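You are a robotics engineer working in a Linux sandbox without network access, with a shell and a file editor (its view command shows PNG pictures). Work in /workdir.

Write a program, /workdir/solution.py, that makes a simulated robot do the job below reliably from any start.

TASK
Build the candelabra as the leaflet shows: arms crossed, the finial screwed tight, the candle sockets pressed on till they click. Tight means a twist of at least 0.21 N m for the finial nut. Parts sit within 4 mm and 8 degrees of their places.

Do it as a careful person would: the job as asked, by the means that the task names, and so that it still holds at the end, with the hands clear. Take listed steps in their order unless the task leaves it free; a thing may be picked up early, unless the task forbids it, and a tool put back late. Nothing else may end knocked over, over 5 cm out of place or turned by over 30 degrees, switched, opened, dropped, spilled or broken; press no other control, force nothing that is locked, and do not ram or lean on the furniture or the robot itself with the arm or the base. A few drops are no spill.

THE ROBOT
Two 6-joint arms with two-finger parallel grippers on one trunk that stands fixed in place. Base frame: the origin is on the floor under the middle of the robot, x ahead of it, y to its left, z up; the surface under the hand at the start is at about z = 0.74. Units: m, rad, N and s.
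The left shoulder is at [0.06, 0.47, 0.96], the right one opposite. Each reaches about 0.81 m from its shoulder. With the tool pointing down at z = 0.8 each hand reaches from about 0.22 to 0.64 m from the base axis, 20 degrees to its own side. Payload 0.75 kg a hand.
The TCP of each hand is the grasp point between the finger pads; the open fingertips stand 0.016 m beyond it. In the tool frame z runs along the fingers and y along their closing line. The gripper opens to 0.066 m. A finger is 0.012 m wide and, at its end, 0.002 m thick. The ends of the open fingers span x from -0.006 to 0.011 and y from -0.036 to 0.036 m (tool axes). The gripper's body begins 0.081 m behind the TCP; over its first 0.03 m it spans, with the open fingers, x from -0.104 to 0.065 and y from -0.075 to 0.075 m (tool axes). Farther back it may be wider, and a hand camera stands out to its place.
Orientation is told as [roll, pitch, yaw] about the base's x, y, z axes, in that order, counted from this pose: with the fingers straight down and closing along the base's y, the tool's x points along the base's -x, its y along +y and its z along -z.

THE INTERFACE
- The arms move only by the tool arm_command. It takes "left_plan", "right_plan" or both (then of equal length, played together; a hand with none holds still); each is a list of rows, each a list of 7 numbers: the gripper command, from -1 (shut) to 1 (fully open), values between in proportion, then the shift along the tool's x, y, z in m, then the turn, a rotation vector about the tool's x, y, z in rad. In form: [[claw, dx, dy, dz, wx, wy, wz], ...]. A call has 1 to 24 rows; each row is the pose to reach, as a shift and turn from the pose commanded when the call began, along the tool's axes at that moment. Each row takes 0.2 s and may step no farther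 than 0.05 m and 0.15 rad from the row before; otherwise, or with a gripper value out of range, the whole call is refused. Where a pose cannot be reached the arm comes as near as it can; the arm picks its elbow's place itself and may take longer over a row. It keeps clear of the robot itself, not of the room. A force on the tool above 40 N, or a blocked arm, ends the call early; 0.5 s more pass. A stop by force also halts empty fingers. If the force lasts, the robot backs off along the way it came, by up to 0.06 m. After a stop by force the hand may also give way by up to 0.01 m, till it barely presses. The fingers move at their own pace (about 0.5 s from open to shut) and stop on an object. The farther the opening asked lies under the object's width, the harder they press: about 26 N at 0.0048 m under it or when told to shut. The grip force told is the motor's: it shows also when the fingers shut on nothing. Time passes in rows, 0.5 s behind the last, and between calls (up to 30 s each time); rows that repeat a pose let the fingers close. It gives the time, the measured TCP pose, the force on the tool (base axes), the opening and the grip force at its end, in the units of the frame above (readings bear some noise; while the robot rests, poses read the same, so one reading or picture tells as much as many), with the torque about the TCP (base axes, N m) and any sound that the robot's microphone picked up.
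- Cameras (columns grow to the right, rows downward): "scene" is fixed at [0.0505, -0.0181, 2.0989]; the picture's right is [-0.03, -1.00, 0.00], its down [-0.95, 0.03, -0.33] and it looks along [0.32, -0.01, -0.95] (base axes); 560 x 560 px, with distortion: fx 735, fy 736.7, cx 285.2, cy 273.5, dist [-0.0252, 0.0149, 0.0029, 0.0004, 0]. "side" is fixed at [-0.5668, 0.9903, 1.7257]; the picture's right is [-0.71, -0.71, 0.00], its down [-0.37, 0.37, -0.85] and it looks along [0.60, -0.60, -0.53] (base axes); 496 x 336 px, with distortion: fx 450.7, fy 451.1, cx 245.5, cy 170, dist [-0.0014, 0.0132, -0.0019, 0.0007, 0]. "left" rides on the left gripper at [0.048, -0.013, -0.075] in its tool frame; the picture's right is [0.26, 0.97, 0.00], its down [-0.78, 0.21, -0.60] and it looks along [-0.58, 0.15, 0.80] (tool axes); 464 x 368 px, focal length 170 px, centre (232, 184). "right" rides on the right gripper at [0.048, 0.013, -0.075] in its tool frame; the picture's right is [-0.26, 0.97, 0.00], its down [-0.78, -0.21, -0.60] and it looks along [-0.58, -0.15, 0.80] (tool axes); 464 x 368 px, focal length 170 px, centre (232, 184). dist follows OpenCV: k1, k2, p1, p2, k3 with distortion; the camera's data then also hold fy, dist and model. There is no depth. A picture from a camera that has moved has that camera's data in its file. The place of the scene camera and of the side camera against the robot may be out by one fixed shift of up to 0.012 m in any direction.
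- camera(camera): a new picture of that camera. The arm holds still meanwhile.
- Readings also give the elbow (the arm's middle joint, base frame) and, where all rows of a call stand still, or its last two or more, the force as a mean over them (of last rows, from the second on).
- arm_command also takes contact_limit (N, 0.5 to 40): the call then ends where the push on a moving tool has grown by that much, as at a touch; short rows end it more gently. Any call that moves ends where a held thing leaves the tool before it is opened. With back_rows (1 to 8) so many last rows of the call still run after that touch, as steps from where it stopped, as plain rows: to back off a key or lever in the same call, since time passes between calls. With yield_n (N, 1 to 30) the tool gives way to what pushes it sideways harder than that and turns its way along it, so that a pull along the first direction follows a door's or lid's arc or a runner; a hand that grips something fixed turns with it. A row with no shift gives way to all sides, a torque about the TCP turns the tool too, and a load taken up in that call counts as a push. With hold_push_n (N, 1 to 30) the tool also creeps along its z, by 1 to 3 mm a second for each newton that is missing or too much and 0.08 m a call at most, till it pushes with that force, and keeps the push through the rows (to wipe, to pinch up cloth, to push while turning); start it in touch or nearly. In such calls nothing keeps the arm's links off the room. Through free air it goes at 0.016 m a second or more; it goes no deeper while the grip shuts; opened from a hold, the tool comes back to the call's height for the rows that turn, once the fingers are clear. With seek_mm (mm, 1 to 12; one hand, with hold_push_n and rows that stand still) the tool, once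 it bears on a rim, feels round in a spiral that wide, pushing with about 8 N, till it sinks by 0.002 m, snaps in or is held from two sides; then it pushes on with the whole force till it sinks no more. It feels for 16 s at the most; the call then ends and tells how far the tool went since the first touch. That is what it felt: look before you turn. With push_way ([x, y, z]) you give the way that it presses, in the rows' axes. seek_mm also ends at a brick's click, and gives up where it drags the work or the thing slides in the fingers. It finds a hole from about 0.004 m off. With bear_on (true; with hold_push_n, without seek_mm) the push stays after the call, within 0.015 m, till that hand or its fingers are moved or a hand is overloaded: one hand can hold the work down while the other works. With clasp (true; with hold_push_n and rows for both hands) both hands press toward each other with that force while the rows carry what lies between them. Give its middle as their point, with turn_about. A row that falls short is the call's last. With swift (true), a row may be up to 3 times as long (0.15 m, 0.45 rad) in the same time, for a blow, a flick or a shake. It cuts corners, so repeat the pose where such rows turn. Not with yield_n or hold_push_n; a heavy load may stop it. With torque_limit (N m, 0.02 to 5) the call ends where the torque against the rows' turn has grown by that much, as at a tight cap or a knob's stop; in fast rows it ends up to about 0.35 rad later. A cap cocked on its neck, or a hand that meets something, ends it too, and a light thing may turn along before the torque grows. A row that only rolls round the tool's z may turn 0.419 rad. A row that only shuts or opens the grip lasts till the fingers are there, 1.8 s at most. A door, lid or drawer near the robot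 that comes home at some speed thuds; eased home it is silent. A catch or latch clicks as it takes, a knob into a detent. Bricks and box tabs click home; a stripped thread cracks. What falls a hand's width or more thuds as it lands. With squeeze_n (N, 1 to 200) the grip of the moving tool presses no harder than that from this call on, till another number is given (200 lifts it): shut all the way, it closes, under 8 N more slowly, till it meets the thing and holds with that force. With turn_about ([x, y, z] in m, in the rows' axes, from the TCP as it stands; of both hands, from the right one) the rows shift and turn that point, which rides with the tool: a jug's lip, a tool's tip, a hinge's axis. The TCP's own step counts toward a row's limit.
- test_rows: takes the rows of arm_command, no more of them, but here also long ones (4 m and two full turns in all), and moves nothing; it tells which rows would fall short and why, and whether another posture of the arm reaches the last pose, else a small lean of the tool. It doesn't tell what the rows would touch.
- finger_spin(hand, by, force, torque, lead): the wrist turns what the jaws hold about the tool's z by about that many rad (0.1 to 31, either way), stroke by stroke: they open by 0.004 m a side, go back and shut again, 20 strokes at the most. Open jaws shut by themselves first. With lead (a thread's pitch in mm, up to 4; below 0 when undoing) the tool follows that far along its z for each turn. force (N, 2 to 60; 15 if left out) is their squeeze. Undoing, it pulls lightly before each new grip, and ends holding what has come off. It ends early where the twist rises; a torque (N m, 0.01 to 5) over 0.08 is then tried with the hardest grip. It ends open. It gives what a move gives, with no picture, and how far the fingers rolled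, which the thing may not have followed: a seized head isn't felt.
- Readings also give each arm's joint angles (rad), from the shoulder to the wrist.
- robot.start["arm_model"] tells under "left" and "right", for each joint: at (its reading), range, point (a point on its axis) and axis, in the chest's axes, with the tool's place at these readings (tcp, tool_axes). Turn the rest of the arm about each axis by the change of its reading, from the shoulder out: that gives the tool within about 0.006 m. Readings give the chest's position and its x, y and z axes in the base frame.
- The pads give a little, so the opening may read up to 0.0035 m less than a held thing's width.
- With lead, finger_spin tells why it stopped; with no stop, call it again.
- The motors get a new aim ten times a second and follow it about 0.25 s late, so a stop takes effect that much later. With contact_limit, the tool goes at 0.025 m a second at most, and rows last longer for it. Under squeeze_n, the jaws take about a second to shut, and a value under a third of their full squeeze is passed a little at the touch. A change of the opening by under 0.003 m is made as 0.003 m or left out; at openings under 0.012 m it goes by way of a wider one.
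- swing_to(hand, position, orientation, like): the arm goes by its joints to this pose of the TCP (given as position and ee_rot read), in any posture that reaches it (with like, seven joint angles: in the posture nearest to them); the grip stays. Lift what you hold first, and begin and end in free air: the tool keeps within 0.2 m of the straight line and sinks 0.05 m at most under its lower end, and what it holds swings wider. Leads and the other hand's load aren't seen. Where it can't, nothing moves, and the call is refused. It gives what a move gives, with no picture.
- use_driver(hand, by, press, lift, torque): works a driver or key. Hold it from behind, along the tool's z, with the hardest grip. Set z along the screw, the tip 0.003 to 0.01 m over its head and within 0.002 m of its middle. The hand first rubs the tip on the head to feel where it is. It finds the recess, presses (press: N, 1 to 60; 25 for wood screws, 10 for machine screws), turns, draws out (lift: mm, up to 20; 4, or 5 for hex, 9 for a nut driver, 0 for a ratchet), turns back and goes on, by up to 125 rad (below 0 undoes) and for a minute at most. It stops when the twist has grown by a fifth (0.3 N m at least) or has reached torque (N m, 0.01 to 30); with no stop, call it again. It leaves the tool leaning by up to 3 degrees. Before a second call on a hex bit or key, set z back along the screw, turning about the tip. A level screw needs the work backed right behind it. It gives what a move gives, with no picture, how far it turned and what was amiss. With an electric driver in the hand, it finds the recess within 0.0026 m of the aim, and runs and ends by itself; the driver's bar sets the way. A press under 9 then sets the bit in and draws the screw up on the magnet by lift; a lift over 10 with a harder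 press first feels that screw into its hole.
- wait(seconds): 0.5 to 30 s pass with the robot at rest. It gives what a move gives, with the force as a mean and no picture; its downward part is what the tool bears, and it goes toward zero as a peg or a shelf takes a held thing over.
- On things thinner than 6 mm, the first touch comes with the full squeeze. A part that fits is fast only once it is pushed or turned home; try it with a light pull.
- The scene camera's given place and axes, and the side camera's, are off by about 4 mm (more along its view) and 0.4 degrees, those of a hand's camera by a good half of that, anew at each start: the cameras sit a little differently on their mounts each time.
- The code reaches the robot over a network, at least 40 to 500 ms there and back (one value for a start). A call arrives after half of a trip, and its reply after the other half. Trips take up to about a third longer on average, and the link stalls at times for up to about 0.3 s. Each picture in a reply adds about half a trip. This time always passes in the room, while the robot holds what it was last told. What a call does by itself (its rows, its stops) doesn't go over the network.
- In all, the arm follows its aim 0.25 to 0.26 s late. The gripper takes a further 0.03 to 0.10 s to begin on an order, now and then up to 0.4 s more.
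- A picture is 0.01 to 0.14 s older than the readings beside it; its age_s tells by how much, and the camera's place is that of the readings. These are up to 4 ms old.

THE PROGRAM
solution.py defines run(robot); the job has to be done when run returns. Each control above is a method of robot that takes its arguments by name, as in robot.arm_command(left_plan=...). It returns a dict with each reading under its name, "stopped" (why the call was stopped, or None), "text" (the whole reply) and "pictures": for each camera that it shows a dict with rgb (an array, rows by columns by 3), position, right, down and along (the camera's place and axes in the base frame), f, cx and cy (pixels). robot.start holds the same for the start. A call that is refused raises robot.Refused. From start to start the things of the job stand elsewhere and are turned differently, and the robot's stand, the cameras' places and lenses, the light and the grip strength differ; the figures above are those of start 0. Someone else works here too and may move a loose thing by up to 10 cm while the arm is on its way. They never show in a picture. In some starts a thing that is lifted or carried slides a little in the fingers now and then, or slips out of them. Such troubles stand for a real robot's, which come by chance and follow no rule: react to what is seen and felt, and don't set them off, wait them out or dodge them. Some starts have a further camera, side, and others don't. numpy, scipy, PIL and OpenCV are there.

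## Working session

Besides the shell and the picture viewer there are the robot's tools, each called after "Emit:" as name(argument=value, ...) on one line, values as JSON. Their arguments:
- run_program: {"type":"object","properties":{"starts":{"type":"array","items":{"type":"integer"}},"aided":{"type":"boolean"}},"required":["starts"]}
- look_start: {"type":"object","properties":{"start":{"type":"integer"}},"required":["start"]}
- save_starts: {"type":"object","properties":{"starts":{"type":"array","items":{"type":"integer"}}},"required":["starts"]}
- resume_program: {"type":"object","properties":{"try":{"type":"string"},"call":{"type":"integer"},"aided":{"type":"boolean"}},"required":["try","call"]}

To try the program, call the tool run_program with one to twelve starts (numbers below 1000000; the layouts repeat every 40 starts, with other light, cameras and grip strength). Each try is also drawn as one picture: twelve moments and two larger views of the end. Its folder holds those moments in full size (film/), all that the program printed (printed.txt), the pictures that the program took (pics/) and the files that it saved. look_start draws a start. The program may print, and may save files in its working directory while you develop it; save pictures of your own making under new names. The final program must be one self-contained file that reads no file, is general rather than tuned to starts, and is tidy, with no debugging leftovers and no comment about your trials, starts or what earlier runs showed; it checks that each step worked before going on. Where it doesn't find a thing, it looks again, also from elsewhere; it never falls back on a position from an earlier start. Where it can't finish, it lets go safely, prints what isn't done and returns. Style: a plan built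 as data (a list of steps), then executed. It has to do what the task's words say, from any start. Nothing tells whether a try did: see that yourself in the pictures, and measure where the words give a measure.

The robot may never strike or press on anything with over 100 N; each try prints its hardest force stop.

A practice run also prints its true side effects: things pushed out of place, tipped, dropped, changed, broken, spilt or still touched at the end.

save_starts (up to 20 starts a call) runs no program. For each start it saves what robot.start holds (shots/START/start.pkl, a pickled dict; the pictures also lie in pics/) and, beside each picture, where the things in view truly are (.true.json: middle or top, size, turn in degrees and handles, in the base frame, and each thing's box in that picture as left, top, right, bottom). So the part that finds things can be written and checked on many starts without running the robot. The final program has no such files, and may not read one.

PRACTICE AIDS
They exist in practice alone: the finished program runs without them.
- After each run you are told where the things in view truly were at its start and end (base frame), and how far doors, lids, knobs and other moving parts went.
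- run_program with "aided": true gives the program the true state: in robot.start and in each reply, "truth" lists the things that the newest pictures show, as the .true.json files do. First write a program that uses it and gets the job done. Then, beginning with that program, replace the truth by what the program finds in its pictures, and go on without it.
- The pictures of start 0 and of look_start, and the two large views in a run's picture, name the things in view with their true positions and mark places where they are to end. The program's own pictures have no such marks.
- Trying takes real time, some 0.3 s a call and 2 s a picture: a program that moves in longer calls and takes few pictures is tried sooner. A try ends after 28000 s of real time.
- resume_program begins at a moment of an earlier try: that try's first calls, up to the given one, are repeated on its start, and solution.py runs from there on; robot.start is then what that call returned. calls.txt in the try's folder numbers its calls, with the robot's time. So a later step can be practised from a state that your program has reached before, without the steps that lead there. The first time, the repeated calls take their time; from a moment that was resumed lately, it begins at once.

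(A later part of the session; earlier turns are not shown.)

Emit:
run_program(starts=[173,181,182,183,184,185,186,187,188,189,190,191], aided=true)

```text
start 173: the program ran to its end; ended at 1465 s after 816 calls; force stops 0; side effects: none; picture: runs/073_start173/film.png
truly, at the start (base frame, m): candelabra foot middle [0.487, -0.018, 0.824], turned -1.0 degrees; faceted bead middle [0.574, 0.099, 0.754], turned -19.0 degrees; gem spacer middle [0.315, 0.423, 0.746], turned -13.0 degrees; faceted bead middle [0.625, 0.347, 0.754], turned -45.0 degrees; candelabra arm middle [0.325, 0.031, 0.763], turned -105.0 degrees; faceted bead middle [0.307, 0.197, 0.754], turned 146.0 degrees; candelabra arm middle [0.494, 0.232, 0.763], turned -5.0 degrees; drip ring middle [0.309, -0.132, 0.747], turned -85.0 degrees; taper candle middle [0.621, -0.194, 0.8], turned -90.0 degrees; drip ring middle [0.349, -0.226, 0.747], turned -101.0 degrees; taper candle middle [0.621, -0.246, 0.8], turned -90.0 degrees; drip ring middle [0.421, -0.143, 0.747], turned -105.0 degrees; taper candle middle [0.621, -0.298, 0.8], turned -90.0 degrees; drip ring middle [0.335, -0.35, 0.747], turned 52.0 degrees; taper candle middle [0.621, -0.35, 0.8], turned -90.0 degrees; finial nut middle [0.514, 0.313, 0.755], turned -57.0 degrees
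truly, at the end (base frame, m): candelabra foot middle [0.322, 0.032, 0.824], turned -37.0 degrees; faceted bead middle [0.322, 0.033, 0.871], turned -59.0 degrees; gem spacer middle [0.322, 0.032, 0.808], turned 83.0 degrees; faceted bead middle [0.322, 0.033, 0.829], turned -96.0 degrees; candelabra arm middle [0.322, 0.032, 0.908], turned 143.0 degrees; faceted bead middle [0.322, 0.032, 0.788], turned 137.0 degrees; candelabra arm middle [0.322, 0.033, 0.866], turned -127.0 degrees; drip ring middle [0.247, 0.091, 0.924], turned -175.0 degrees; taper candle middle [0.265, -0.044, 0.949], turned -70.0 degrees; drip ring middle [0.38, 0.109, 0.882], turned 66.0 degrees; taper candle middle [0.398, -0.026, 0.991], turned -90.0 degrees; drip ring middle [0.398, -0.025, 0.924], turned -55.0 degrees; taper candle middle [0.247, 0.09, 0.991], turned -60.0 degrees; drip ring middle [0.265, -0.043, 0.882], turned -36.0 degrees; taper candle middle [0.379, 0.108, 0.949], turned -110.0 degrees; finial nut middle [0.322, 0.032, 0.921], turned 36.0 degrees
[81 176s] Could not bring the foot within reach of both hands: the fingers did not close on the foot.
[434 798s] The finial is tightened to 0.40 N m.
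[816 1464s] The candelabra is built.
[813 1455s] == step 27 take the hands away real 844
end real 845

start 181: the program ran to its end; ended at 1404 s after 826 calls; force stops 0; side effects: none; picture: runs/073_start181/film.png
truly, at the start (base frame, m): candelabra foot middle [0.308, 0.147, 0.824], turned -179.0 degrees; faceted bead middle [0.422, 0.498, 0.754], turned -45.0 degrees; gem spacer middle [0.299, 0.496, 0.746], turned -126.0 degrees; faceted bead middle [0.514, 0.322, 0.754], turned 9.0 degrees; candelabra arm middle [0.316, 0.403, 0.763], turned 173.0 degrees; faceted bead middle [0.235, 0.47, 0.754], turned 163.0 degrees; candelabra arm middle [0.321, 0.309, 0.763], turned -7.0 degrees; drip ring middle [0.221, -0.028, 0.747], turned 15.0 degrees; taper candle middle [0.4, -0.006, 0.8], turned -68.0 degrees; drip ring middle [0.296, -0.116, 0.747], turned -8.0 degrees; taper candle middle [0.42, -0.054, 0.8], turned -68.0 degrees; drip ring middle [0.304, -0.015, 0.747], turned 173.0 degrees; taper candle middle [0.44, -0.102, 0.8], turned -68.0 degrees; drip ring middle [0.445, 0.113, 0.747], turned 175.0 degrees; taper candle middle [0.459, -0.15, 0.8], turned -68.0 degrees; finial nut middle [0.525, 0.405, 0.755], turned 33.0 degrees
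truly, at the end (base frame, m): candelabra foot middle [0.305, 0.046, 0.824], turned -166.0 degrees; faceted bead middle [0.306, 0.046, 0.788], turned 56.0 degrees; gem spacer middle [0.306, 0.046, 0.808], turned -68.0 degrees; faceted bead middle [0.306, 0.045, 0.829], turned -32.0 degrees; candelabra arm middle [0.305, 0.046, 0.908], turned -166.0 degrees; faceted bead middle [0.305, 0.047, 0.871], turned -149.0 degrees; candelabra arm middle [0.305, 0.046, 0.866], turned 105.0 degrees; drip ring middle [0.398, 0.07, 0.924], turned -65.0 degrees; taper candle middle [0.331, -0.046, 0.949], turned -138.0 degrees; drip ring middle [0.214, 0.023, 0.924], turned -58.0 degrees; taper candle middle [0.213, 0.023, 0.991], turned -116.0 degrees; drip ring middle [0.33, -0.046, 0.882], turned -176.0 degrees; taper candle middle [0.397, 0.069, 0.991], turned -128.0 degrees; drip ring middle [0.28, 0.137, 0.882], turned -165.0 degrees; taper candle middle [0.28, 0.137, 0.949], turned -127.0 degrees; finial nut middle [0.305, 0.046, 0.921], turned 139.0 degrees
[285 487s] Could not start the finial on its thread: the finial is not where it was.
[441 765s] The finial is tightened to 0.39 N m.
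[826 1404s] The candelabra is built.
[823 1394s] == step 27 take the hands away real 843
end real 845

start 182: the program ran to its end; ended at 1502 s after 907 calls; force stops 0; side effects: none; picture: runs/073_start182/film.png
truly, at the start (base frame, m): candelabra foot middle [0.341, 0.063, 0.824], turned -95.0 degrees; faceted bead middle [0.471, 0.373, 0.754], turned 15.0 degrees; gem spacer middle [0.41, 0.363, 0.746], turned 67.0 degrees; faceted bead middle [0.508, 0.163, 0.754], turned -162.0 degrees; candelabra arm middle [0.315, 0.206, 0.763], turned 4.0 degrees; faceted bead middle [0.552, 0.365, 0.754], turned 87.0 degrees; candelabra arm middle [0.341, 0.289, 0.763], turned 12.0 degrees; drip ring middle [0.229, -0.112, 0.747], turned 87.0 degrees; taper candle middle [0.504, -0.132, 0.8], turned -93.0 degrees; drip ring middle [0.352, -0.404, 0.747], turned -151.0 degrees; taper candle middle [0.501, -0.184, 0.8], turned -93.0 degrees; drip ring middle [0.473, 0.002, 0.747], turned -30.0 degrees; taper candle middle [0.498, -0.236, 0.8], turned -93.0 degrees; drip ring middle [0.303, -0.193, 0.747], turned -36.0 degrees; taper candle middle [0.495, -0.288, 0.8], turned -93.0 degrees; finial nut middle [0.226, 0.125, 0.755], turned 93.0 degrees
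truly, at the end (base frame, m): candelabra foot middle [0.329, 0.035, 0.824], turned -106.0 degrees; faceted bead middle [0.329, 0.036, 0.871], turned -19.0 degrees; gem spacer middle [0.329, 0.034, 0.808], turned 82.0 degrees; faceted bead middle [0.33, 0.035, 0.829], turned -33.0 degrees; candelabra arm middle [0.329, 0.035, 0.866], turned 74.0 degrees; faceted bead middle [0.33, 0.035, 0.788], turned -140.0 degrees; candelabra arm middle [0.329, 0.035, 0.908], turned 163.0 degrees; drip ring middle [0.302, -0.055, 0.882], turned 167.0 degrees; taper candle middle [0.302, -0.056, 0.949], turned -93.0 degrees; drip ring middle [0.239, 0.064, 0.924], turned 128.0 degrees; taper candle middle [0.238, 0.064, 0.991], turned -73.0 degrees; drip ring middle [0.355, 0.127, 0.882], turned 54.0 degrees; taper candle middle [0.419, 0.007, 0.991], turned -173.0 degrees; drip ring middle [0.42, 0.007, 0.924], turned 174.0 degrees; taper candle middle [0.356, 0.126, 0.949], turned -163.0 degrees; finial nut middle [0.329, 0.035, 0.921], turned 13.0 degrees
[189 366s] Could not thread the first purple bead: the purple bead is not where it was.
[523 884s] The finial is tightened to 0.40 N m.
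[907 1502s] The candelabra is built.
[904 1492s] == step 27 take the hands away real 873
end real 875

start 183: the program ran to its end; ended at 1428 s after 890 calls; force stops 0; side effects: none; picture: runs/073_start183/film.png
truly, at the start (base frame, m): candelabra foot middle [0.397, 0.083, 0.824], turned -166.0 degrees; faceted bead middle [0.539, 0.134, 0.754], turned 51.0 degrees; gem spacer middle [0.419, 0.429, 0.746], turned 9.0 degrees; faceted bead middle [0.548, 0.258, 0.754], turned 148.0 degrees; candelabra arm middle [0.353, 0.209, 0.763], turned 3.0 degrees; faceted bead middle [0.297, 0.443, 0.754], turned -60.0 degrees; candelabra arm middle [0.312, 0.291, 0.763], turned 13.0 degrees; drip ring middle [0.282, -0.22, 0.747], turned 179.0 degrees; taper candle middle [0.458, -0.122, 0.8], turned -90.0 degrees; drip ring middle [0.226, -0.031, 0.747], turned -159.0 degrees; taper candle middle [0.458, -0.174, 0.8], turned -90.0 degrees; drip ring middle [0.54, 0.059, 0.747], turned 111.0 degrees; taper candle middle [0.458, -0.226, 0.8], turned -90.0 degrees; drip ring middle [0.561, -0.237, 0.747], turned 79.0 degrees; taper candle middle [0.458, -0.278, 0.8], turned -90.0 degrees; finial nut middle [0.59, 0.355, 0.755], turned -159.0 degrees
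truly, at the end (base frame, m): candelabra foot middle [0.342, 0.016, 0.824], turned -164.0 degrees; faceted bead middle [0.342, 0.016, 0.871], turned 69.0 degrees; gem spacer middle [0.342, 0.016, 0.808], turned -174.0 degrees; faceted bead middle [0.342, 0.017, 0.829], turned 130.0 degrees; candelabra arm middle [0.342, 0.016, 0.866], turned -74.0 degrees; faceted bead middle [0.342, 0.016, 0.788], turned 129.0 degrees; candelabra arm middle [0.342, 0.016, 0.908], turned 18.0 degrees; drip ring middle [0.432, 0.045, 0.924], turned 46.0 degrees; taper candle middle [0.251, -0.013, 0.991], turned -131.0 degrees; drip ring middle [0.317, 0.108, 0.882], turned 71.0 degrees; taper candle middle [0.367, -0.076, 0.949], turned -160.0 degrees; drip ring middle [0.252, -0.013, 0.924], turned -159.0 degrees; taper candle middle [0.316, 0.107, 0.949], turned -162.0 degrees; drip ring middle [0.368, -0.075, 0.882], turned 109.0 degrees; taper candle middle [0.432, 0.045, 0.991], turned 170.0 degrees; finial nut middle [0.342, 0.016, 0.921], turned 14.0 degrees
[254 423s] Could not thread the second arm across the first: the arm is not where it was.
[518 856s] The finial is tightened to 0.39 N m.
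[890 1428s] The candelabra is built.
[887 1419s] == step 27 take the hands away real 875
end real 877

start 184: the program ran to its end; ended at 1305 s after 799 calls; force stops 0; side effects: none; picture: runs/073_start184/film.png
truly, at the start (base frame, m): candelabra foot middle [0.527, 0.061, 0.824], turned 174.0 degrees; faceted bead middle [0.649, 0.239, 0.754], turned -121.0 degrees; gem spacer middle [0.345, 0.266, 0.746], turned -13.0 degrees; faceted bead middle [0.335, 0.148, 0.754], turned -24.0 degrees; candelabra arm middle [0.633, 0.362, 0.763], turned 169.0 degrees; faceted bead middle [0.3, 0.437, 0.754], turned 117.0 degrees; candelabra arm middle [0.496, 0.269, 0.763], turned 3.0 degrees; drip ring middle [0.379, -0.128, 0.747], turned 82.0 degrees; taper candle middle [0.561, -0.144, 0.8], turned -86.0 degrees; drip ring middle [0.466, -0.183, 0.747], turned -10.0 degrees; taper candle middle [0.565, -0.195, 0.8], turned -86.0 degrees; drip ring middle [0.469, -0.084, 0.747], turned -12.0 degrees; taper candle middle [0.569, -0.247, 0.8], turned -86.0 degrees; drip ring middle [0.447, -0.265, 0.747], turned 101.0 degrees; taper candle middle [0.572, -0.299, 0.8], turned -86.0 degrees; finial nut middle [0.463, 0.352, 0.755], turned 60.0 degrees
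truly, at the end (base frame, m): candelabra foot middle [0.322, 0.034, 0.824], turned -124.0 degrees; faceted bead middle [0.322, 0.034, 0.871], turned 174.0 degrees; gem spacer middle [0.321, 0.034, 0.808], turned 77.0 degrees; faceted bead middle [0.321, 0.034, 0.829], turned 99.0 degrees; candelabra arm middle [0.322, 0.034, 0.908], turned 143.0 degrees; faceted bead middle [0.322, 0.035, 0.788], turned -87.0 degrees; candelabra arm middle [0.322, 0.034, 0.866], turned 57.0 degrees; drip ring middle [0.27, -0.046, 0.882], turned -9.0 degrees; taper candle middle [0.27, -0.046, 0.949], turned -46.0 degrees; drip ring middle [0.397, -0.023, 0.924], turned 20.0 degrees; taper candle middle [0.398, -0.023, 0.991], turned -95.0 degrees; drip ring middle [0.246, 0.091, 0.924], turned 8.0 degrees; taper candle middle [0.246, 0.091, 0.991], turned -66.0 degrees; drip ring middle [0.373, 0.114, 0.882], turned 101.0 degrees; taper candle middle [0.374, 0.114, 0.949], turned -129.0 degrees; finial nut middle [0.322, 0.034, 0.921], turned -145.0 degrees
[391 655s] The finial is tightened to 0.41 N m.
[799 1304s] The candelabra is built.
[796 1295s] == step 27 take the hands away real 809
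end real 810

start 185: the program ran to its end; ended at 1189 s after 798 calls; force stops 0; side effects: none; picture: runs/073_start185/film.png
truly, at the start (base frame, m): candelabra foot middle [0.469, 0.105, 0.824], turned 104.0 degrees; faceted bead middle [0.596, 0.409, 0.754], turned 146.0 degrees; gem spacer middle [0.408, 0.513, 0.746], turned 86.0 degrees; faceted bead middle [0.433, 0.42, 0.754], turned 78.0 degrees; candelabra arm middle [0.496, 0.261, 0.763], turned -3.0 degrees; faceted bead middle [0.275, 0.39, 0.754], turned -126.0 degrees; candelabra arm middle [0.444, 0.338, 0.763], turned -12.0 degrees; drip ring middle [0.265, 0.02, 0.747], turned -80.0 degrees; taper candle middle [0.508, -0.072, 0.8], turned -90.0 degrees; drip ring middle [0.608, -0.014, 0.747], turned -58.0 degrees; taper candle middle [0.508, -0.124, 0.8], turned -90.0 degrees; drip ring middle [0.286, 0.278, 0.747], turned 109.0 degrees; taper candle middle [0.508, -0.176, 0.8], turned -90.0 degrees; drip ring middle [0.391, -0.121, 0.747], turned -14.0 degrees; taper candle middle [0.508, -0.228, 0.8], turned -90.0 degrees; finial nut middle [0.345, 0.453, 0.755], turned 92.0 degrees
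truly, at the end (base frame, m): candelabra foot middle [0.306, 0.032, 0.824], turned 74.0 degrees; faceted bead middle [0.305, 0.031, 0.788], turned 176.0 degrees; gem spacer middle [0.306, 0.032, 0.808], turned -84.0 degrees; faceted bead middle [0.305, 0.032, 0.829], turned 77.0 degrees; candelabra arm middle [0.305, 0.032, 0.908], turned -15.0 degrees; faceted bead middle [0.305, 0.032, 0.871], turned -57.0 degrees; candelabra arm middle [0.306, 0.032, 0.866], turned 72.0 degrees; drip ring middle [0.335, 0.122, 0.882], turned 170.0 degrees; taper candle middle [0.276, -0.059, 0.949], turned -70.0 degrees; drip ring middle [0.276, -0.058, 0.882], turned 2.0 degrees; taper candle middle [0.214, 0.056, 0.991], turned -71.0 degrees; drip ring middle [0.397, 0.006, 0.924], turned -141.0 degrees; taper candle middle [0.397, 0.006, 0.991], turned -161.0 degrees; drip ring middle [0.214, 0.057, 0.924], turned -24.0 degrees; taper candle middle [0.335, 0.122, 0.949], turned -149.0 degrees; finial nut middle [0.306, 0.032, 0.921], turned 35.0 degrees
[447 653s] The finial is tightened to 0.39 N m.
[798 1189s] The candelabra is built.
[795 1181s] == step 27 take the hands away real 762
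end real 764

start 186: the program ran to its end; ended at 1615 s after 1063 calls; force stops 0; side effects: none; picture: runs/073_start186/film.png
truly, at the start (base frame, m): candelabra foot middle [0.535, -0.023, 0.824], turned 131.0 degrees; faceted bead middle [0.612, 0.164, 0.754], turned -57.0 degrees; gem spacer middle [0.338, 0.344, 0.746], turned 176.0 degrees; faceted bead middle [0.466, 0.301, 0.754], turned 74.0 degrees; candelabra arm middle [0.456, 0.133, 0.763], turned -3.0 degrees; faceted bead middle [0.561, 0.364, 0.754], turned -52.0 degrees; candelabra arm middle [0.538, 0.24, 0.763], turned 4.0 degrees; drip ring middle [0.385, 0.028, 0.747], turned 70.0 degrees; taper candle middle [0.591, -0.209, 0.8], turned -89.0 degrees; drip ring middle [0.486, -0.309, 0.747], turned -87.0 degrees; taper candle middle [0.592, -0.261, 0.8], turned -89.0 degrees; drip ring middle [0.388, -0.301, 0.747], turned 144.0 degrees; taper candle middle [0.593, -0.313, 0.8], turned -89.0 degrees; drip ring middle [0.503, -0.196, 0.747], turned 21.0 degrees; taper candle middle [0.594, -0.365, 0.8], turned -89.0 degrees; finial nut middle [0.365, 0.231, 0.755], turned -169.0 degrees
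truly, at the end (base frame, m): candelabra foot middle [0.365, 0.013, 0.824], turned 129.0 degrees; faceted bead middle [0.365, 0.014, 0.871], turned -67.0 degrees; gem spacer middle [0.366, 0.013, 0.808], turned -85.0 degrees; faceted bead middle [0.365, 0.013, 0.829], turned -176.0 degrees; candelabra arm middle [0.365, 0.013, 0.908], turned 40.0 degrees; faceted bead middle [0.366, 0.013, 0.788], turned -92.0 degrees; candelabra arm middle [0.365, 0.013, 0.866], turned -51.0 degrees; drip ring middle [0.437, 0.075, 0.924], turned 50.0 degrees; taper candle middle [0.437, 0.075, 0.991], turned 100.0 degrees; drip ring middle [0.293, -0.048, 0.924], turned -127.0 degrees; taper candle middle [0.305, 0.086, 0.949], turned 11.0 degrees; drip ring middle [0.305, 0.086, 0.882], turned -46.0 degrees; taper candle middle [0.293, -0.048, 0.991], turned -138.0 degrees; drip ring middle [0.426, -0.06, 0.882], turned -29.0 degrees; taper candle middle [0.425, -0.06, 0.949], turned -98.0 degrees; finial nut middle [0.365, 0.013, 0.921], turned -170.0 degrees
[272 419s] Could not start the finial on its thread: the finial does not lie in the fingers as it should.
[483 748s] The finial is tightened to 0.40 N m.
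[1063 1615s] The candelabra is built.
[1060 1605s] == step 27 take the hands away real 933
end real 935

start 187: the program ran to its end; ended at 1487 s after 859 calls; force stops 0; side effects: none; picture: runs/073_start187/film.png
truly, at the start (base frame, m): candelabra foot middle [0.354, 0.039, 0.824], turned -167.0 degrees; faceted bead middle [0.54, 0.009, 0.754], turned 178.0 degrees; gem spacer middle [0.491, 0.292, 0.746], turned -68.0 degrees; faceted bead middle [0.485, 0.113, 0.754], turned -40.0 degrees; candelabra arm middle [0.574, 0.26, 0.763], turned 81.0 degrees; faceted bead middle [0.281, 0.352, 0.754], turned 147.0 degrees; candelabra arm middle [0.391, 0.189, 0.763], turned -4.0 degrees; drip ring middle [0.519, -0.067, 0.747], turned -114.0 degrees; taper candle middle [0.49, -0.154, 0.8], turned -84.0 degrees; drip ring middle [0.273, -0.096, 0.747], turned 144.0 degrees; taper candle middle [0.496, -0.206, 0.8], turned -84.0 degrees; drip ring middle [0.374, -0.166, 0.747], turned -78.0 degrees; taper candle middle [0.502, -0.257, 0.8], turned -84.0 degrees; drip ring middle [0.515, -0.416, 0.747], turned 131.0 degrees; taper candle middle [0.507, -0.309, 0.8], turned -84.0 degrees; finial nut middle [0.378, 0.338, 0.755], turned 108.0 degrees
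truly, at the end (base frame, m): candelabra foot middle [0.34, 0.033, 0.824], turned -165.0 degrees; faceted bead middle [0.34, 0.032, 0.871], turned 146.0 degrees; gem spacer middle [0.34, 0.033, 0.808], turned -15.0 degrees; faceted bead middle [0.339, 0.033, 0.829], turned -61.0 degrees; candelabra arm middle [0.34, 0.033, 0.908], turned 16.0 degrees; faceted bead middle [0.34, 0.033, 0.788], turned -123.0 degrees; candelabra arm middle [0.34, 0.033, 0.866], turned 104.0 degrees; drip ring middle [0.363, -0.059, 0.882], turned -83.0 degrees; taper candle middle [0.363, -0.06, 0.949], turned -83.0 degrees; drip ring middle [0.317, 0.125, 0.882], turned 24.0 degrees; taper candle middle [0.248, 0.005, 0.991], turned -74.0 degrees; drip ring middle [0.249, 0.006, 0.924], turned -159.0 degrees; taper candle middle [0.43, 0.059, 0.991], turned -164.0 degrees; drip ring middle [0.431, 0.059, 0.924], turned 51.0 degrees; taper candle middle [0.316, 0.124, 0.949], turned -148.0 degrees; finial nut middle [0.34, 0.033, 0.921], turned 35.0 degrees
[448 775s] The finial is tightened to 0.41 N m.
[647 1131s] Could not put on socket 3: the socket is not where it was.
[859 1487s] The candelabra is built.
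[856 1476s] == step 27 take the hands away real 855
end real 857

start 188: the program ran to its end; ended at 1794 s after 962 calls; force stops 0; side effects: none; picture: runs/073_start188/film.png
truly, at the start (base frame, m): candelabra foot middle [0.302, -0.062, 0.824], turned 87.0 degrees; faceted bead middle [0.247, 0.187, 0.754], turned 112.0 degrees; gem spacer middle [0.231, 0.27, 0.746], turned 15.0 degrees; faceted bead middle [0.396, 0.267, 0.754], turned -155.0 degrees; candelabra arm middle [0.321, 0.079, 0.763], turned 166.0 degrees; faceted bead middle [0.331, 0.165, 0.754], turned 83.0 degrees; candelabra arm middle [0.5, 0.157, 0.763], turned 84.0 degrees; drip ring middle [0.235, -0.426, 0.747], turned 119.0 degrees; taper candle middle [0.458, -0.222, 0.8], turned -90.0 degrees; drip ring middle [0.203, -0.292, 0.747], turned 110.0 degrees; taper candle middle [0.458, -0.274, 0.8], turned -90.0 degrees; drip ring middle [0.309, -0.274, 0.747], turned 4.0 degrees; taper candle middle [0.458, -0.326, 0.8], turned -90.0 degrees; drip ring middle [0.501, -0.471, 0.747], turned 151.0 degrees; taper candle middle [0.458, -0.378, 0.8], turned -90.0 degrees; finial nut middle [0.4, 0.173, 0.755], turned -177.0 degrees
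truly, at the end (base frame, m): candelabra foot middle [0.304, 0.029, 0.824], turned 77.0 degrees; faceted bead middle [0.304, 0.029, 0.871], turned -160.0 degrees; gem spacer middle [0.304, 0.03, 0.808], turned 151.0 degrees; faceted bead middle [0.304, 0.03, 0.829], turned 16.0 degrees; candelabra arm middle [0.304, 0.029, 0.866], turned -104.0 degrees; faceted bead middle [0.305, 0.029, 0.788], turned -157.0 degrees; candelabra arm middle [0.304, 0.029, 0.908], turned -16.0 degrees; drip ring middle [0.281, -0.064, 0.882], turned 111.0 degrees; taper candle middle [0.395, 0.002, 0.991], turned 65.0 degrees; drip ring middle [0.214, 0.056, 0.924], turned -29.0 degrees; taper candle middle [0.213, 0.055, 0.991], turned 90.0 degrees; drip ring middle [0.395, 0.002, 0.924], turned 114.0 degrees; taper candle middle [0.281, -0.064, 0.949], turned -141.0 degrees; drip ring middle [0.328, 0.122, 0.882], turned 53.0 degrees; taper candle middle [0.327, 0.121, 0.949], turned -161.0 degrees; finial nut middle [0.304, 0.029, 0.921], turned 1.0 degrees
[580 1171s] The finial is tightened to 0.41 N m.
[962 1794s] The candelabra is built.
[959 1784s] == step 27 take the hands away real 1030
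end real 1032

start 189: the program ran to its end; ended at 1478 s after 937 calls; force stops 0; side effects: none; picture: runs/073_start189/film.png
truly, at the start (base frame, m): candelabra foot middle [0.523, 0.054, 0.824], turned 13.0 degrees; faceted bead middle [0.384, 0.407, 0.754], turned -58.0 degrees; gem spacer middle [0.383, 0.274, 0.746], turned 177.0 degrees; faceted bead middle [0.452, 0.273, 0.754], turned 96.0 degrees; candelabra arm middle [0.349, 0.135, 0.763], turned 86.0 degrees; faceted bead middle [0.293, 0.342, 0.754], turned -76.0 degrees; candelabra arm middle [0.527, 0.196, 0.763], turned -174.0 degrees; drip ring middle [0.312, -0.088, 0.747], turned 134.0 degrees; taper candle middle [0.523, -0.101, 0.8], turned -93.0 degrees; drip ring middle [0.343, -0.228, 0.747], turned -5.0 degrees; taper candle middle [0.52, -0.153, 0.8], turned -93.0 degrees; drip ring middle [0.656, -0.223, 0.747], turned -46.0 degrees; taper candle middle [0.517, -0.205, 0.8], turned -93.0 degrees; drip ring middle [0.638, -0.097, 0.747], turned 29.0 degrees; taper candle middle [0.514, -0.257, 0.8], turned -93.0 degrees; finial nut middle [0.535, 0.281, 0.755], turned -146.0 degrees
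truly, at the end (base frame, m): candelabra foot middle [0.326, 0.023, 0.824], turned 50.0 degrees; faceted bead middle [0.326, 0.023, 0.788], turned 178.0 degrees; gem spacer middle [0.327, 0.024, 0.808], turned 67.0 degrees; faceted bead middle [0.326, 0.023, 0.829], turned 85.0 degrees; candelabra arm middle [0.326, 0.023, 0.866], turned -41.0 degrees; faceted bead middle [0.326, 0.024, 0.871], turned 124.0 degrees; candelabra arm middle [0.326, 0.023, 0.908], turned 51.0 degrees; drip ring middle [0.254, 0.085, 0.882], turned -127.0 degrees; taper candle middle [0.266, -0.051, 0.991], turned -63.0 degrees; drip ring middle [0.385, 0.097, 0.924], turned -96.0 degrees; taper candle middle [0.398, -0.039, 0.949], turned -104.0 degrees; drip ring middle [0.398, -0.039, 0.882], turned 14.0 degrees; taper candle middle [0.254, 0.085, 0.949], turned -74.0 degrees; drip ring middle [0.266, -0.051, 0.924], turned 5.0 degrees; taper candle middle [0.385, 0.097, 0.991], turned -153.0 degrees; finial nut middle [0.326, 0.023, 0.921], turned 26.0 degrees
[146 252s] Could not thread the first purple bead: the candelabra is not where it was.
[539 871s] The finial is tightened to 0.39 N m.
[937 1478s] The candelabra is built.
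[934 1469s] == step 27 take the hands away real 878
end real 880

start 190: the program ran to its end; ended at 1476 s after 975 calls; force stops 0; side effects: none; picture: runs/073_start190/film.png
truly, at the start (base frame, m): candelabra foot middle [0.49, 0.186, 0.824], turned -94.0 degrees; faceted bead middle [0.352, 0.359, 0.754], turned 53.0 degrees; gem spacer middle [0.304, 0.258, 0.746], turned 164.0 degrees; faceted bead middle [0.349, 0.444, 0.754], turned 33.0 degrees; candelabra arm middle [0.462, 0.301, 0.763], turned 0.0 degrees; faceted bead middle [0.542, 0.529, 0.754], turned -120.0 degrees; candelabra arm middle [0.548, 0.431, 0.763], turned -179.0 degrees; drip ring middle [0.644, 0.139, 0.747], turned 73.0 degrees; taper candle middle [0.502, 0.043, 0.8], turned -73.0 degrees; drip ring middle [0.348, -0.039, 0.747], turned -118.0 degrees; taper candle middle [0.517, -0.007, 0.8], turned -73.0 degrees; drip ring middle [0.329, 0.146, 0.747], turned 158.0 degrees; taper candle middle [0.532, -0.057, 0.8], turned -73.0 degrees; drip ring middle [0.337, -0.149, 0.747], turned -178.0 degrees; taper candle middle [0.547, -0.107, 0.8], turned -73.0 degrees; finial nut middle [0.446, 0.535, 0.755], turned -83.0 degrees
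truly, at the end (base frame, m): candelabra foot middle [0.332, 0.047, 0.824], turned -143.0 degrees; faceted bead middle [0.331, 0.048, 0.871], turned -109.0 degrees; gem spacer middle [0.332, 0.047, 0.808], turned 27.0 degrees; faceted bead middle [0.332, 0.048, 0.829], turned -139.0 degrees; candelabra arm middle [0.332, 0.047, 0.866], turned -53.0 degrees; faceted bead middle [0.332, 0.047, 0.788], turned -111.0 degrees; candelabra arm middle [0.332, 0.047, 0.908], turned 36.0 degrees; drip ring middle [0.255, -0.009, 0.924], turned 83.0 degrees; taper candle middle [0.408, 0.103, 0.991], turned -34.0 degrees; drip ring middle [0.388, -0.029, 0.882], turned 92.0 degrees; taper candle middle [0.254, -0.009, 0.991], turned -83.0 degrees; drip ring middle [0.409, 0.103, 0.924], turned -22.0 degrees; taper candle middle [0.388, -0.029, 0.949], turned -83.0 degrees; drip ring middle [0.276, 0.124, 0.882], turned 62.0 degrees; taper candle middle [0.275, 0.123, 0.949], turned -29.0 degrees; finial nut middle [0.332, 0.047, 0.921], turned -143.0 degrees
[450 679s] The finial is tightened to 0.41 N m.
[563 857s] Could not put on socket 1: the socket is not where it was.
[975 1476s] The candelabra is built.
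[972 1467s] == step 27 take the hands away real 890
end real 892

start 191: the program ran to its end; ended at 1384 s after 817 calls; force stops 0; side effects: none; picture: runs/073_start191/film.png
truly, at the start (base frame, m): candelabra foot middle [0.368, 0.039, 0.824], turned 141.0 degrees; faceted bead middle [0.548, 0.419, 0.754], turned 163.0 degrees; gem spacer middle [0.522, 0.189, 0.746], turned -5.0 degrees; faceted bead middle [0.443, 0.345, 0.754], turned -91.0 degrees; candelabra arm middle [0.339, 0.192, 0.763], turned -5.0 degrees; faceted bead middle [0.536, 0.254, 0.754], turned -166.0 degrees; candelabra arm middle [0.373, 0.258, 0.763], turned 0.0 degrees; drip ring middle [0.288, -0.12, 0.747], turned 142.0 degrees; taper candle middle [0.512, -0.107, 0.8], turned -92.0 degrees; drip ring middle [0.317, -0.366, 0.747], turned 130.0 degrees; taper candle middle [0.51, -0.159, 0.8], turned -92.0 degrees; drip ring middle [0.583, 0.07, 0.747], turned -163.0 degrees; taper candle middle [0.508, -0.211, 0.8], turned -92.0 degrees; drip ring middle [0.421, -0.119, 0.747], turned 115.0 degrees; taper candle middle [0.506, -0.263, 0.8], turned -92.0 degrees; finial nut middle [0.315, 0.328, 0.755], turned 39.0 degrees
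truly, at the end (base frame, m): candelabra foot middle [0.313, 0.047, 0.824], turned 160.0 degrees; faceted bead middle [0.314, 0.047, 0.788], turned -179.0 degrees; gem spacer middle [0.313, 0.047, 0.808], turned 1.0 degrees; faceted bead middle [0.313, 0.047, 0.829], turned -20.0 degrees; candelabra arm middle [0.313, 0.047, 0.866], turned 69.0 degrees; faceted bead middle [0.313, 0.047, 0.871], turned 53.0 degrees; candelabra arm middle [0.313, 0.047, 0.908], turned -22.0 degrees; drip ring middle [0.28, -0.042, 0.882], turned 143.0 degrees; taper candle middle [0.28, -0.042, 0.949], turned -93.0 degrees; drip ring middle [0.225, 0.082, 0.924], turned -80.0 degrees; taper candle middle [0.225, 0.082, 0.991], turned -73.0 degrees; drip ring middle [0.347, 0.136, 0.882], turned 77.0 degrees; taper candle middle [0.402, 0.011, 0.991], turned -171.0 degrees; drip ring middle [0.401, 0.012, 0.924], turned 126.0 degrees; taper candle middle [0.347, 0.136, 0.949], turned -152.0 degrees; finial nut middle [0.313, 0.047, 0.921], turned 18.0 degrees
[426 738s] The finial is tightened to 0.41 N m.
[817 1384s] The candelabra is built.
[814 1375s] == step 27 take the hands away real 864
end real 865
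```

```bash
cd /workdir; awk -F'[][ ]' '$2>=52 && $2<=112' runs/073_start173/printed_full.txt | grep -v find_candles | cut -c1-200 | head -40; echo; python3 show.py runs/073_start173 calls 56 84 | cut -c1-190
```

```text
[54 129s]    fit 88 confirm arm sup 0.88 d [ 0.2 -0.4  0. ] [0. 0. 0.]
[64 142s]    fit 89 gauge arm sup 0.76 d [ 0.1 -0.1 -0.7] [ 0.6 -0.5  0.4]
[64 142s]   held [ 0.1 -0.1 17.8] w 0.0283 gf 23.6
[67 150s]    fit 90 gauge arm sup 0.80 d [-0.2  0.1 -0.3] [ 0.  -0.   0.1]
[75 160s]    fit 91 confirm arm sup 0.91 d [-0.1  0.   0. ] [ 0.   0.  -0.1]
[81 176s] Could not bring the foot within reach of both hands: the fingers did not close on the foot.
[89 193s]    fit 95 find_foot foot sup 0.13 d [-1.8  7.3  0. ] [0. 0. 0.]
[89 193s]    fit 96 find_foot foot sup 0.69 d [0.1 0.4 0. ] [0. 0. 0.]
[89 193s]    fit 117 candles_in candle sup 0.71 d [-1.2  1.1  0. ] [0. 0. 0.]
[89 193s]    fit 118 candles_in candle sup 0.72 d [-1.4  1.1  0. ] [0. 0. 0.]
[89 193s]    fit 119 candles_in candle sup 0.74 d [-1.4  1.3  0. ] [0. 0. 0.]
[89 193s]    fit 120 candles_in candle sup 0.79 d [-1.7  1.2  0. ] [0. 0. 0.]
[89 193s]   scan [('foot', 458, 45, 0.57), ('rack', 622, -280, 0.42), ('arm', 499, 226, 0.88), ('purp', 577, 92, 0.9), ('purp', 311, 194, 0.88), ('pink', 630, 340, 0.78), ('fini', 529, 286, 0.74, 'lyi
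[89 193s] == step 1 bring the foot within reach of both hands real 238
[111 241s] == step 2 clear the table round the foot real 261
[111 241s] == step 3 thread the first purple bead real 262
[111 241s]   pick purple bead [0.311  0.1939] left cost 0.02 lean 0.00 -> [0.3233 0.0308 0.8387]

56 l follow [0.3264 0.0262 0.7881] hd 45.6 lag [-4  8 -2  6 10 -3] F [-0.8, 0.8, 1.1] M [0.07, 0.01, 0.01] w 0.045 0.1
57 l follow [0.3274 0.0269 0.7788] hd 45.6 lag [-3  9 -6  4 12  0] F [-1.1, -1.1, 1.2] M [0.11, 0.02, -0.01] w 0.045 0.1
58 l follow [0.3276 0.0281 0.7697] hd 46.0 lag [-1  3  5 -2  1  5] F [1.2, -1.1, 1.3] M [0.1, 0.06, -0.02] w 0.045 0.0
59 l follow [0.3292 0.0251 0.7605] hd 45.7 lag [ 3  3 13 -3  3  2] F [-0.8, 2.1, 1.6] M [0.05, 0.08, 0.0] w 0.045 0.0
60 l settle [0.3287 0.0273 0.7572] hd 45.9 lag [ 4  7 -2 -2  2  0] F [0.5, 0.2, 1.6] M [0.05, 0.0, -0.02] w 0.045 0.0
61 l settle [0.3282 0.0277 0.7571] hd 45.7 lag [ 2 31 -1  1  1  1] F [3.8, -4.3, 0.7] M [0.08, 0.11, 0.06] w 0.0449 0.0
62 l grip [0.3278 0.0274 0.7571] hd 45.7 lag [ 2 30 -1  0  1  0] F [1.8, -2.1, 0.2] M [-0.06, -0.06, -0.02] w 0.0283 23.7
63 l follow [0.3277 0.0268 0.8031] hd 45.8 lag [ 0 39 16  7 -6 -6] F [1.0, -1.0, -2.9] M [-0.07, -0.04, -0.03] w 0.0283 23.6
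66 l follow [0.3611 0.3116 0.8075] hd -169.3 lag [ 0  5  1  4  2 -2] F [0.6, -0.3, 0.5] M [0.0, 0.07, -0.01] w 0.0283 23.9
68 l follow [0.3613 0.3109 0.7987] hd -168.9 lag [-2  4 -3  2  8 -5] F [1.1, -0.9, 1.1] M [0.07, 0.09, -0.03] w 0.0283 24.1
69 l follow [0.3621 0.3113 0.7897] hd -169.3 lag [ 6  4 -4 -1  9  6] F [0.3, 0.3, 0.3] M [0.06, 0.11, 0.03] w 0.0283 23.6
70 l follow [0.36   0.3101 0.7792] hd -168.9 lag [ 4  6 -2 -1  8  4] F [0.3, 0.5, 0.6] M [0.05, 0.06, -0.02] w 0.0283 23.5
71 l follow [0.3611 0.3093 0.77  ] hd -169.3 lag [ 1  6 -2  3  2 -2] F [0.3, -1.1, 1.3] M [0.04, 0.07, 0.03] w 0.0283 23.8
72 l follow [0.3608 0.3099 0.7587] hd -168.9 lag [ 0  3 -1  0  5 -1] F [0.8, -1.1, 0.5] M [0.06, 0.09, -0.02] w 0.0283 23.9
73 l grip [0.3602 0.31   0.7577] hd -168.9 lag [ 0  4  4 -2 -5  0] F [1.0, 0.0, 1.2] M [0.08, 0.06, -0.04] w 0.0393 0.1
74 l follow [0.3637 0.3081 0.8102] hd -169.0 lag [ 1 27 11  1 -3  2] F [0.0, 0.0, -1.9] M [-0.1, -0.09, 0.02] w 0.0393 0.1
76 l follow [0.3733 0.0318 0.928 ] hd -25.9 lag [ 2  4 18  0  1  0] F [-2.2, 2.1, 0.2] M [0.04, 0.03, 0.08] w 0.0503 0.0
78 l follow [ 0.4428 -0.0097  0.845 ] hd -26.7 lag [-19   4  14  -1   7   4] F [-4.1, 2.4, 1.8] M [0.17, -0.09, 0.12] w 0.0499 0.0
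79 l grip [ 0.4501 -0.0051  0.8447] hd -25.8 lag [-4  7 11 -3  2  0] F [-2.8, 0.8, 0.4] M [0.07, 0.02, 0.1] w 0.0339 0.0
80 l follow [ 0.4751 -0.0319  0.8092] hd -26.2 lag [-28 -10  23   2   0 -23] F [-10.8, 8.6, 9.7] M [0.25, -0.55, 0.57] w 0.034 0.0
81 l grip [ 0.4763 -0.0325  0.8089] hd -26.2 lag [-28  -5  15   4   4 -22] F [-11.2, 8.9, 10.2] M [0.17, -0.61, 0.56] w 0.0 18.4
83 l grip [ 0.4764 -0.0325  0.8086] hd -26.2 lag [-28  -3  11  -3   9 -14] F [-11.3, 6.2, 9.2] M [0.19, -0.54, 0.54] w 0.0109 0.1
84 l follow [ 0.491  -0.0196  0.9484] hd -24.3 lag [  1  35  26  11  -8 -12] F [-0.3, -0.3, -2.7] M [-0.05, -0.11, -0.03] w 0.0109 0.1
```

```bash
cd /workdir && grep -E "== step|pick |Could" runs/073_start186/printed_full.txt | cut -c1-150 | tail -62 | awk '/== step/{printf "\n%s %s |", $1, $5; next} /pick/{printf " %s(%s)", $4, $(NF-7)} /Could/{printf " FAIL"}'; echo; echo; awk -F'[][ ]' '$2>=125 && $2<=200' runs/073_start189/printed_full.txt | grep -v find_candles | cut -c1-170 | head -40
```

```text
[0 0 |
[51 1 | ring(0.06)
[103 2 |
[103 3 | purple(cost)
[132 4 | spacer(cost)
[153 5 | pink(0.05)
[179 6 | arm(cost)
[204 7 | purple(cost)
[232 8 | arm(cost)
[258 9 | finial(1.09) FAIL
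[301 9 | finial(1.21) finial(cost)
[351 10 |
[487 11 | ring(cost)
[516 12 | ring(cost)
[545 13 | ring(0.04)
[569 14 | ring(lean)
[597 15 | socket(cost)
[623 16 |
[639 17 | socket(cost)
[670 18 |
[686 19 | socket(lean) socket(0.72)
[740 20 |
[752 21 | candle(0.28) socket(3.11)
[803 22 |
[819 23 | candle(cost)
[894 24 | candle(cost)
[1006 25 | candle(lean)
[1032 26 | candle(0.01)
[1060 27 |

[127 221s]    fit 106 confirm ring sup 0.99 d [-0.8 -0.4  0. ] [0. 0. 0.]
[127 221s] == step 3 thread the first purple bead real 246
[127 221s]   pick purple bead [0.3843 0.4081] left cost 0.03 lean 0.00 -> [0.3194 0.0211 0.8391]
[133 237s]    fit 107 confirm purple bead sup 0.88 d [0.4 0.1 0. ] [0. 0. 0.]
[144 248s]    fit 108 gauge purple bead sup 0.96 d [ 0.2  0.7 -0.4] [-0.1  0.1 -0. ]
[144 248s]   held [-2.8 -0.6 23.2] w 0.0363 gf 33.1
[146 252s]    fit 109 gauge purple bead sup 1.00 d [-0.2  0.1  0.3] [-0.3  0.3 -0. ]
[146 252s]    fit 110 locate foot sup 0.17 d [ 1.  -0.6  0. ] [0. 0. 0.]
[146 252s]    fit 111 locate foot sup 0.18 d [ 0.  -0.1  0. ] [0. 0. 0.]
[146 252s]    fit 112 locate foot sup 0.18 d [-0.  -0.1 -0.2] [0. 0. 0.]
[146 252s] Could not thread the first purple bead: the candelabra is not where it was.
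[152 259s]    fit 113 gauge purple bead sup 0.95 d [ 0.2 -0.  -0.2] [0.1 0.  0. ]
[160 268s]    fit 114 confirm purple bead sup 0.78 d [ 0.3 -0.2  0. ] [0. 0. 0.]
[163 275s]    fit 115 find_foot foot sup 0.13 d [-0.3  7.8  0. ] [0. 0. 0.]
[163 275s]    fit 116 find_foot foot sup 0.65 d [ 0.6 -1.2  0. ] [0. 0. 0.]
[163 275s]    fit 137 candles_in candle sup 0.65 d [ 2.6 -3.4  0. ] [0. 0. 0.]
[163 275s]    fit 138 candles_in candle sup 0.79 d [-0.8  0.3  0. ] [0. 0. 0.]
[163 275s]    fit 139 candles_in candle sup 0.79 d [-0.8  0.6  0. ] [0. 0. 0.]
[163 275s]    fit 140 candles_in candle sup 0.76 d [-1.   0.6  0. ] [0. 0. 0.]
[163 275s]   scan [('foot', 379, 46, 0.67), ('rack', 521, -178, 0.93), ('arm', 527, 197, 0.84), ('purp', 294, 343, 0.93), ('pink', 452, 275, 0.93), ('fini', 518, 269, 0.7
[163 275s] == step 3 thread the first purple bead real 272
[189 319s]   pick purple bead [0.5395 0.3401] left cost 0.02 lean 0.00 -> [0.3272 0.0252 0.8399]
[191 325s]    fit 147 confirm purple bead sup 0.76 d [0.2 0.2 0. ] [0. 0. 0.]
```

```bash
cd /workdir && awk -F'[][ ]' '$2>=819 && $2<=1006' runs/073_start186/printed_full.txt | grep -v "locate foot" | cut -c1-170 | head -80
```

```text
[819 1244s] == step 23 put in candle 1 real 804
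[819 1244s]   pick candle [ 0.5104 -0.2592] right cost 0.95 lean 0.78 -> [0.4332 0.0795 0.9418]
[822 1254s]    fit 388 confirm candle sup 0.93 d [-0.6  1.1  0. ] [0. 0. 0.]
[834 1264s]    fit 389 gauge candle sup 0.90 d [ 0.4 -1.3  1.3] [-0.5 -0.2  0. ]
[834 1264s]   held [44.1 -0.5 52.8] w 0.0185 gf 32.8
[836 1270s]    fit 390 gauge candle sup 0.91 d [-0.1 -0.1  0.2] [ 0.2 -0.1 -0. ]
[836 1270s]    fit 394 fit_about pin sup 0.80 d [-0. -0.  0.] [0. 0. 0.]
[842 1280s]    sink from [0.4337 0.0779 0.9595] to [0.4345 0.0777 0.9519] want 0.9477 F [1.8, 1.9, 1.7]
[847 1287s]    sink from [0.4348 0.079  0.9609] to [0.4349 0.0786 0.9541] want 0.9477 F [-2.2, -2.7, 2.6]
[857 1304s]    sink from [0.4336 0.0764 0.9582] to [0.4341 0.0771 0.9536] want 0.9477 F [-0.5, -1.2, 2.7]
[860 1306s]    fit 395 gauge candle sup 0.91 d [ 0.4  0.8 -0.2] [ 0.5 -0.3 -0. ]
[860 1306s]    fit 399 fit_about pin sup 0.83 d [-0. -0.  0.] [0. 0. 0.]
[864 1312s]    sink from [0.4339 0.0771 0.9601] to [0.4344 0.078  0.9534] want 0.9480 F [-1.1, -0.1, 1.0]
[871 1323s]    sink from [0.4346 0.0784 0.9596] to [0.4354 0.0785 0.9536] want 0.9480 F [-1.1, -2.9, 0.4]
[878 1334s]    sink from [0.4329 0.0756 0.9559] to [0.4347 0.0771 0.9536] want 0.9480 F [-1.8, -2.1, 1.9]
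[890 1355s]    sink from [0.4337 0.0772 0.9589] to [0.435  0.0773 0.9498] want 0.9480 F [-0.7, -0.3, 1.1]
[894 1359s]    fit 403 fit_about pin sup 0.77 d [0.1 0.1 0. ] [0. 0. 0.]
[894 1359s]    fit 404 check candle sup 0.93 d [ 0.5  0.5 -0.5] [0. 0. 0.]
[894 1359s] == step 24 put in candle 2 real 846
[894 1359s]   pick candle [ 0.5923 -0.2555] right cost 0.33 lean 0.45 -> [0.2996 0.0855 0.8999]
[896 1365s]    fit 405 confirm candle sup 0.89 d [-1.8  0.2  0. ] [0. 0. 0.]
[907 1375s]    fit 406 gauge candle sup 0.92 d [ 0.6 -1.2  0.9] [-0.7 -0.9  0. ]
[907 1375s]   held [26.8 -0.4 64.4] w 0.0185 gf 32.8
[909 1380s]    fit 407 gauge candle sup 0.95 d [ 0.2  0.3 -0. ] [ 0.2 -0.1  0. ]
[909 1380s]    fit 411 fit_about pin sup 0.79 d [ 0.2 -0.1  0. ] [0. 0. 0.]
[913 1387s]    sink from [0.3018 0.087  0.9185] to [0.3017 0.0874 0.9107] want 0.9058 F [0.3, 0.6, 1.8]
[920 1398s]    sink from [0.3021 0.0881 0.9194] to [0.3026 0.0888 0.912 ] want 0.9058 F [-1.2, -4.6, 6.9]
[929 1412s]    sink from [0.3007 0.0853 0.9166] to [0.3011 0.0862 0.9127] want 0.9058 F [-0.8, -3.2, 1.8]
[932 1414s]    fit 412 gauge candle sup 0.97 d [-0.   0.1 -0.1] [ 0.1 -0.1  0. ]
[932 1414s]    fit 416 fit_about pin sup 0.81 d [ 0.2 -0.1  0. ] [0. 0. 0.]
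[938 1425s]    sink from [0.3016 0.0866 0.9156] to [0.3017 0.0863 0.9123] want 0.9057 F [0.8, 0.3, 3.2]
[947 1440s]    sink from [0.302  0.0879 0.9167] to [0.3027 0.0892 0.9122] want 0.9057 F [-1.0, -2.3, 3.1]
[954 1450s]    sink from [0.3006 0.0857 0.9169] to [0.301  0.0858 0.9132] want 0.9057 F [-0.7, -2.1, 2.6]
[961 1462s]    sink from [0.3003 0.0874 0.9185] to [0.3018 0.087  0.9116] want 0.9057 F [-1.5, -2.5, 4.2]
[969 1474s]    sink from [0.3021 0.0868 0.9184] to [0.302  0.0872 0.9094] want 0.9057 F [0.0, -0.8, 0.9]
[977 1487s]    sink from [0.3031 0.0898 0.9172] to [0.303  0.0892 0.9126] want 0.9057 F [-2.9, -6.1, 4.0]
[984 1498s]    sink from [0.2998 0.0843 0.9158] to [0.3004 0.0848 0.9142] want 0.9057 F [-0.6, -2.7, 4.9]
[987 1500s]    fit 417 gauge candle sup 0.95 d [-0.2 -0.2  0.1] [-0.1  0.  -0. ]
[987 1500s]    fit 421 fit_about pin sup 0.82 d [ 0.2 -0.1  0. ] [0. 0. 0.]
[995 1514s]    sink from [0.3014 0.0866 0.9182] to [0.3017 0.0871 0.9093] want 0.9060 F [0.4, 0.0, 2.0]
[1002 1525s]    sink from [0.3023 0.0875 0.9173] to [0.3026 0.0881 0.9086] want 0.9060 F [-0.4, -1.6, 0.2]
[1006 1530s]    fit 425 fit_about pin sup 0.75 d [ 0.1 -0.   0. ] [0. 0. 0.]
[1006 1530s]    fit 426 check candle sup 0.86 d [-0.1 -0.5 -0.4] [0. 0. 0.]
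[1006 1530s] == step 25 put in candle 3 real 905
[1006 1530s]   pick candle [ 0.5959 -0.3593] right cost 0.09 lean 0.15 -> [ 0.4243 -0.0581  0.9   ]
```

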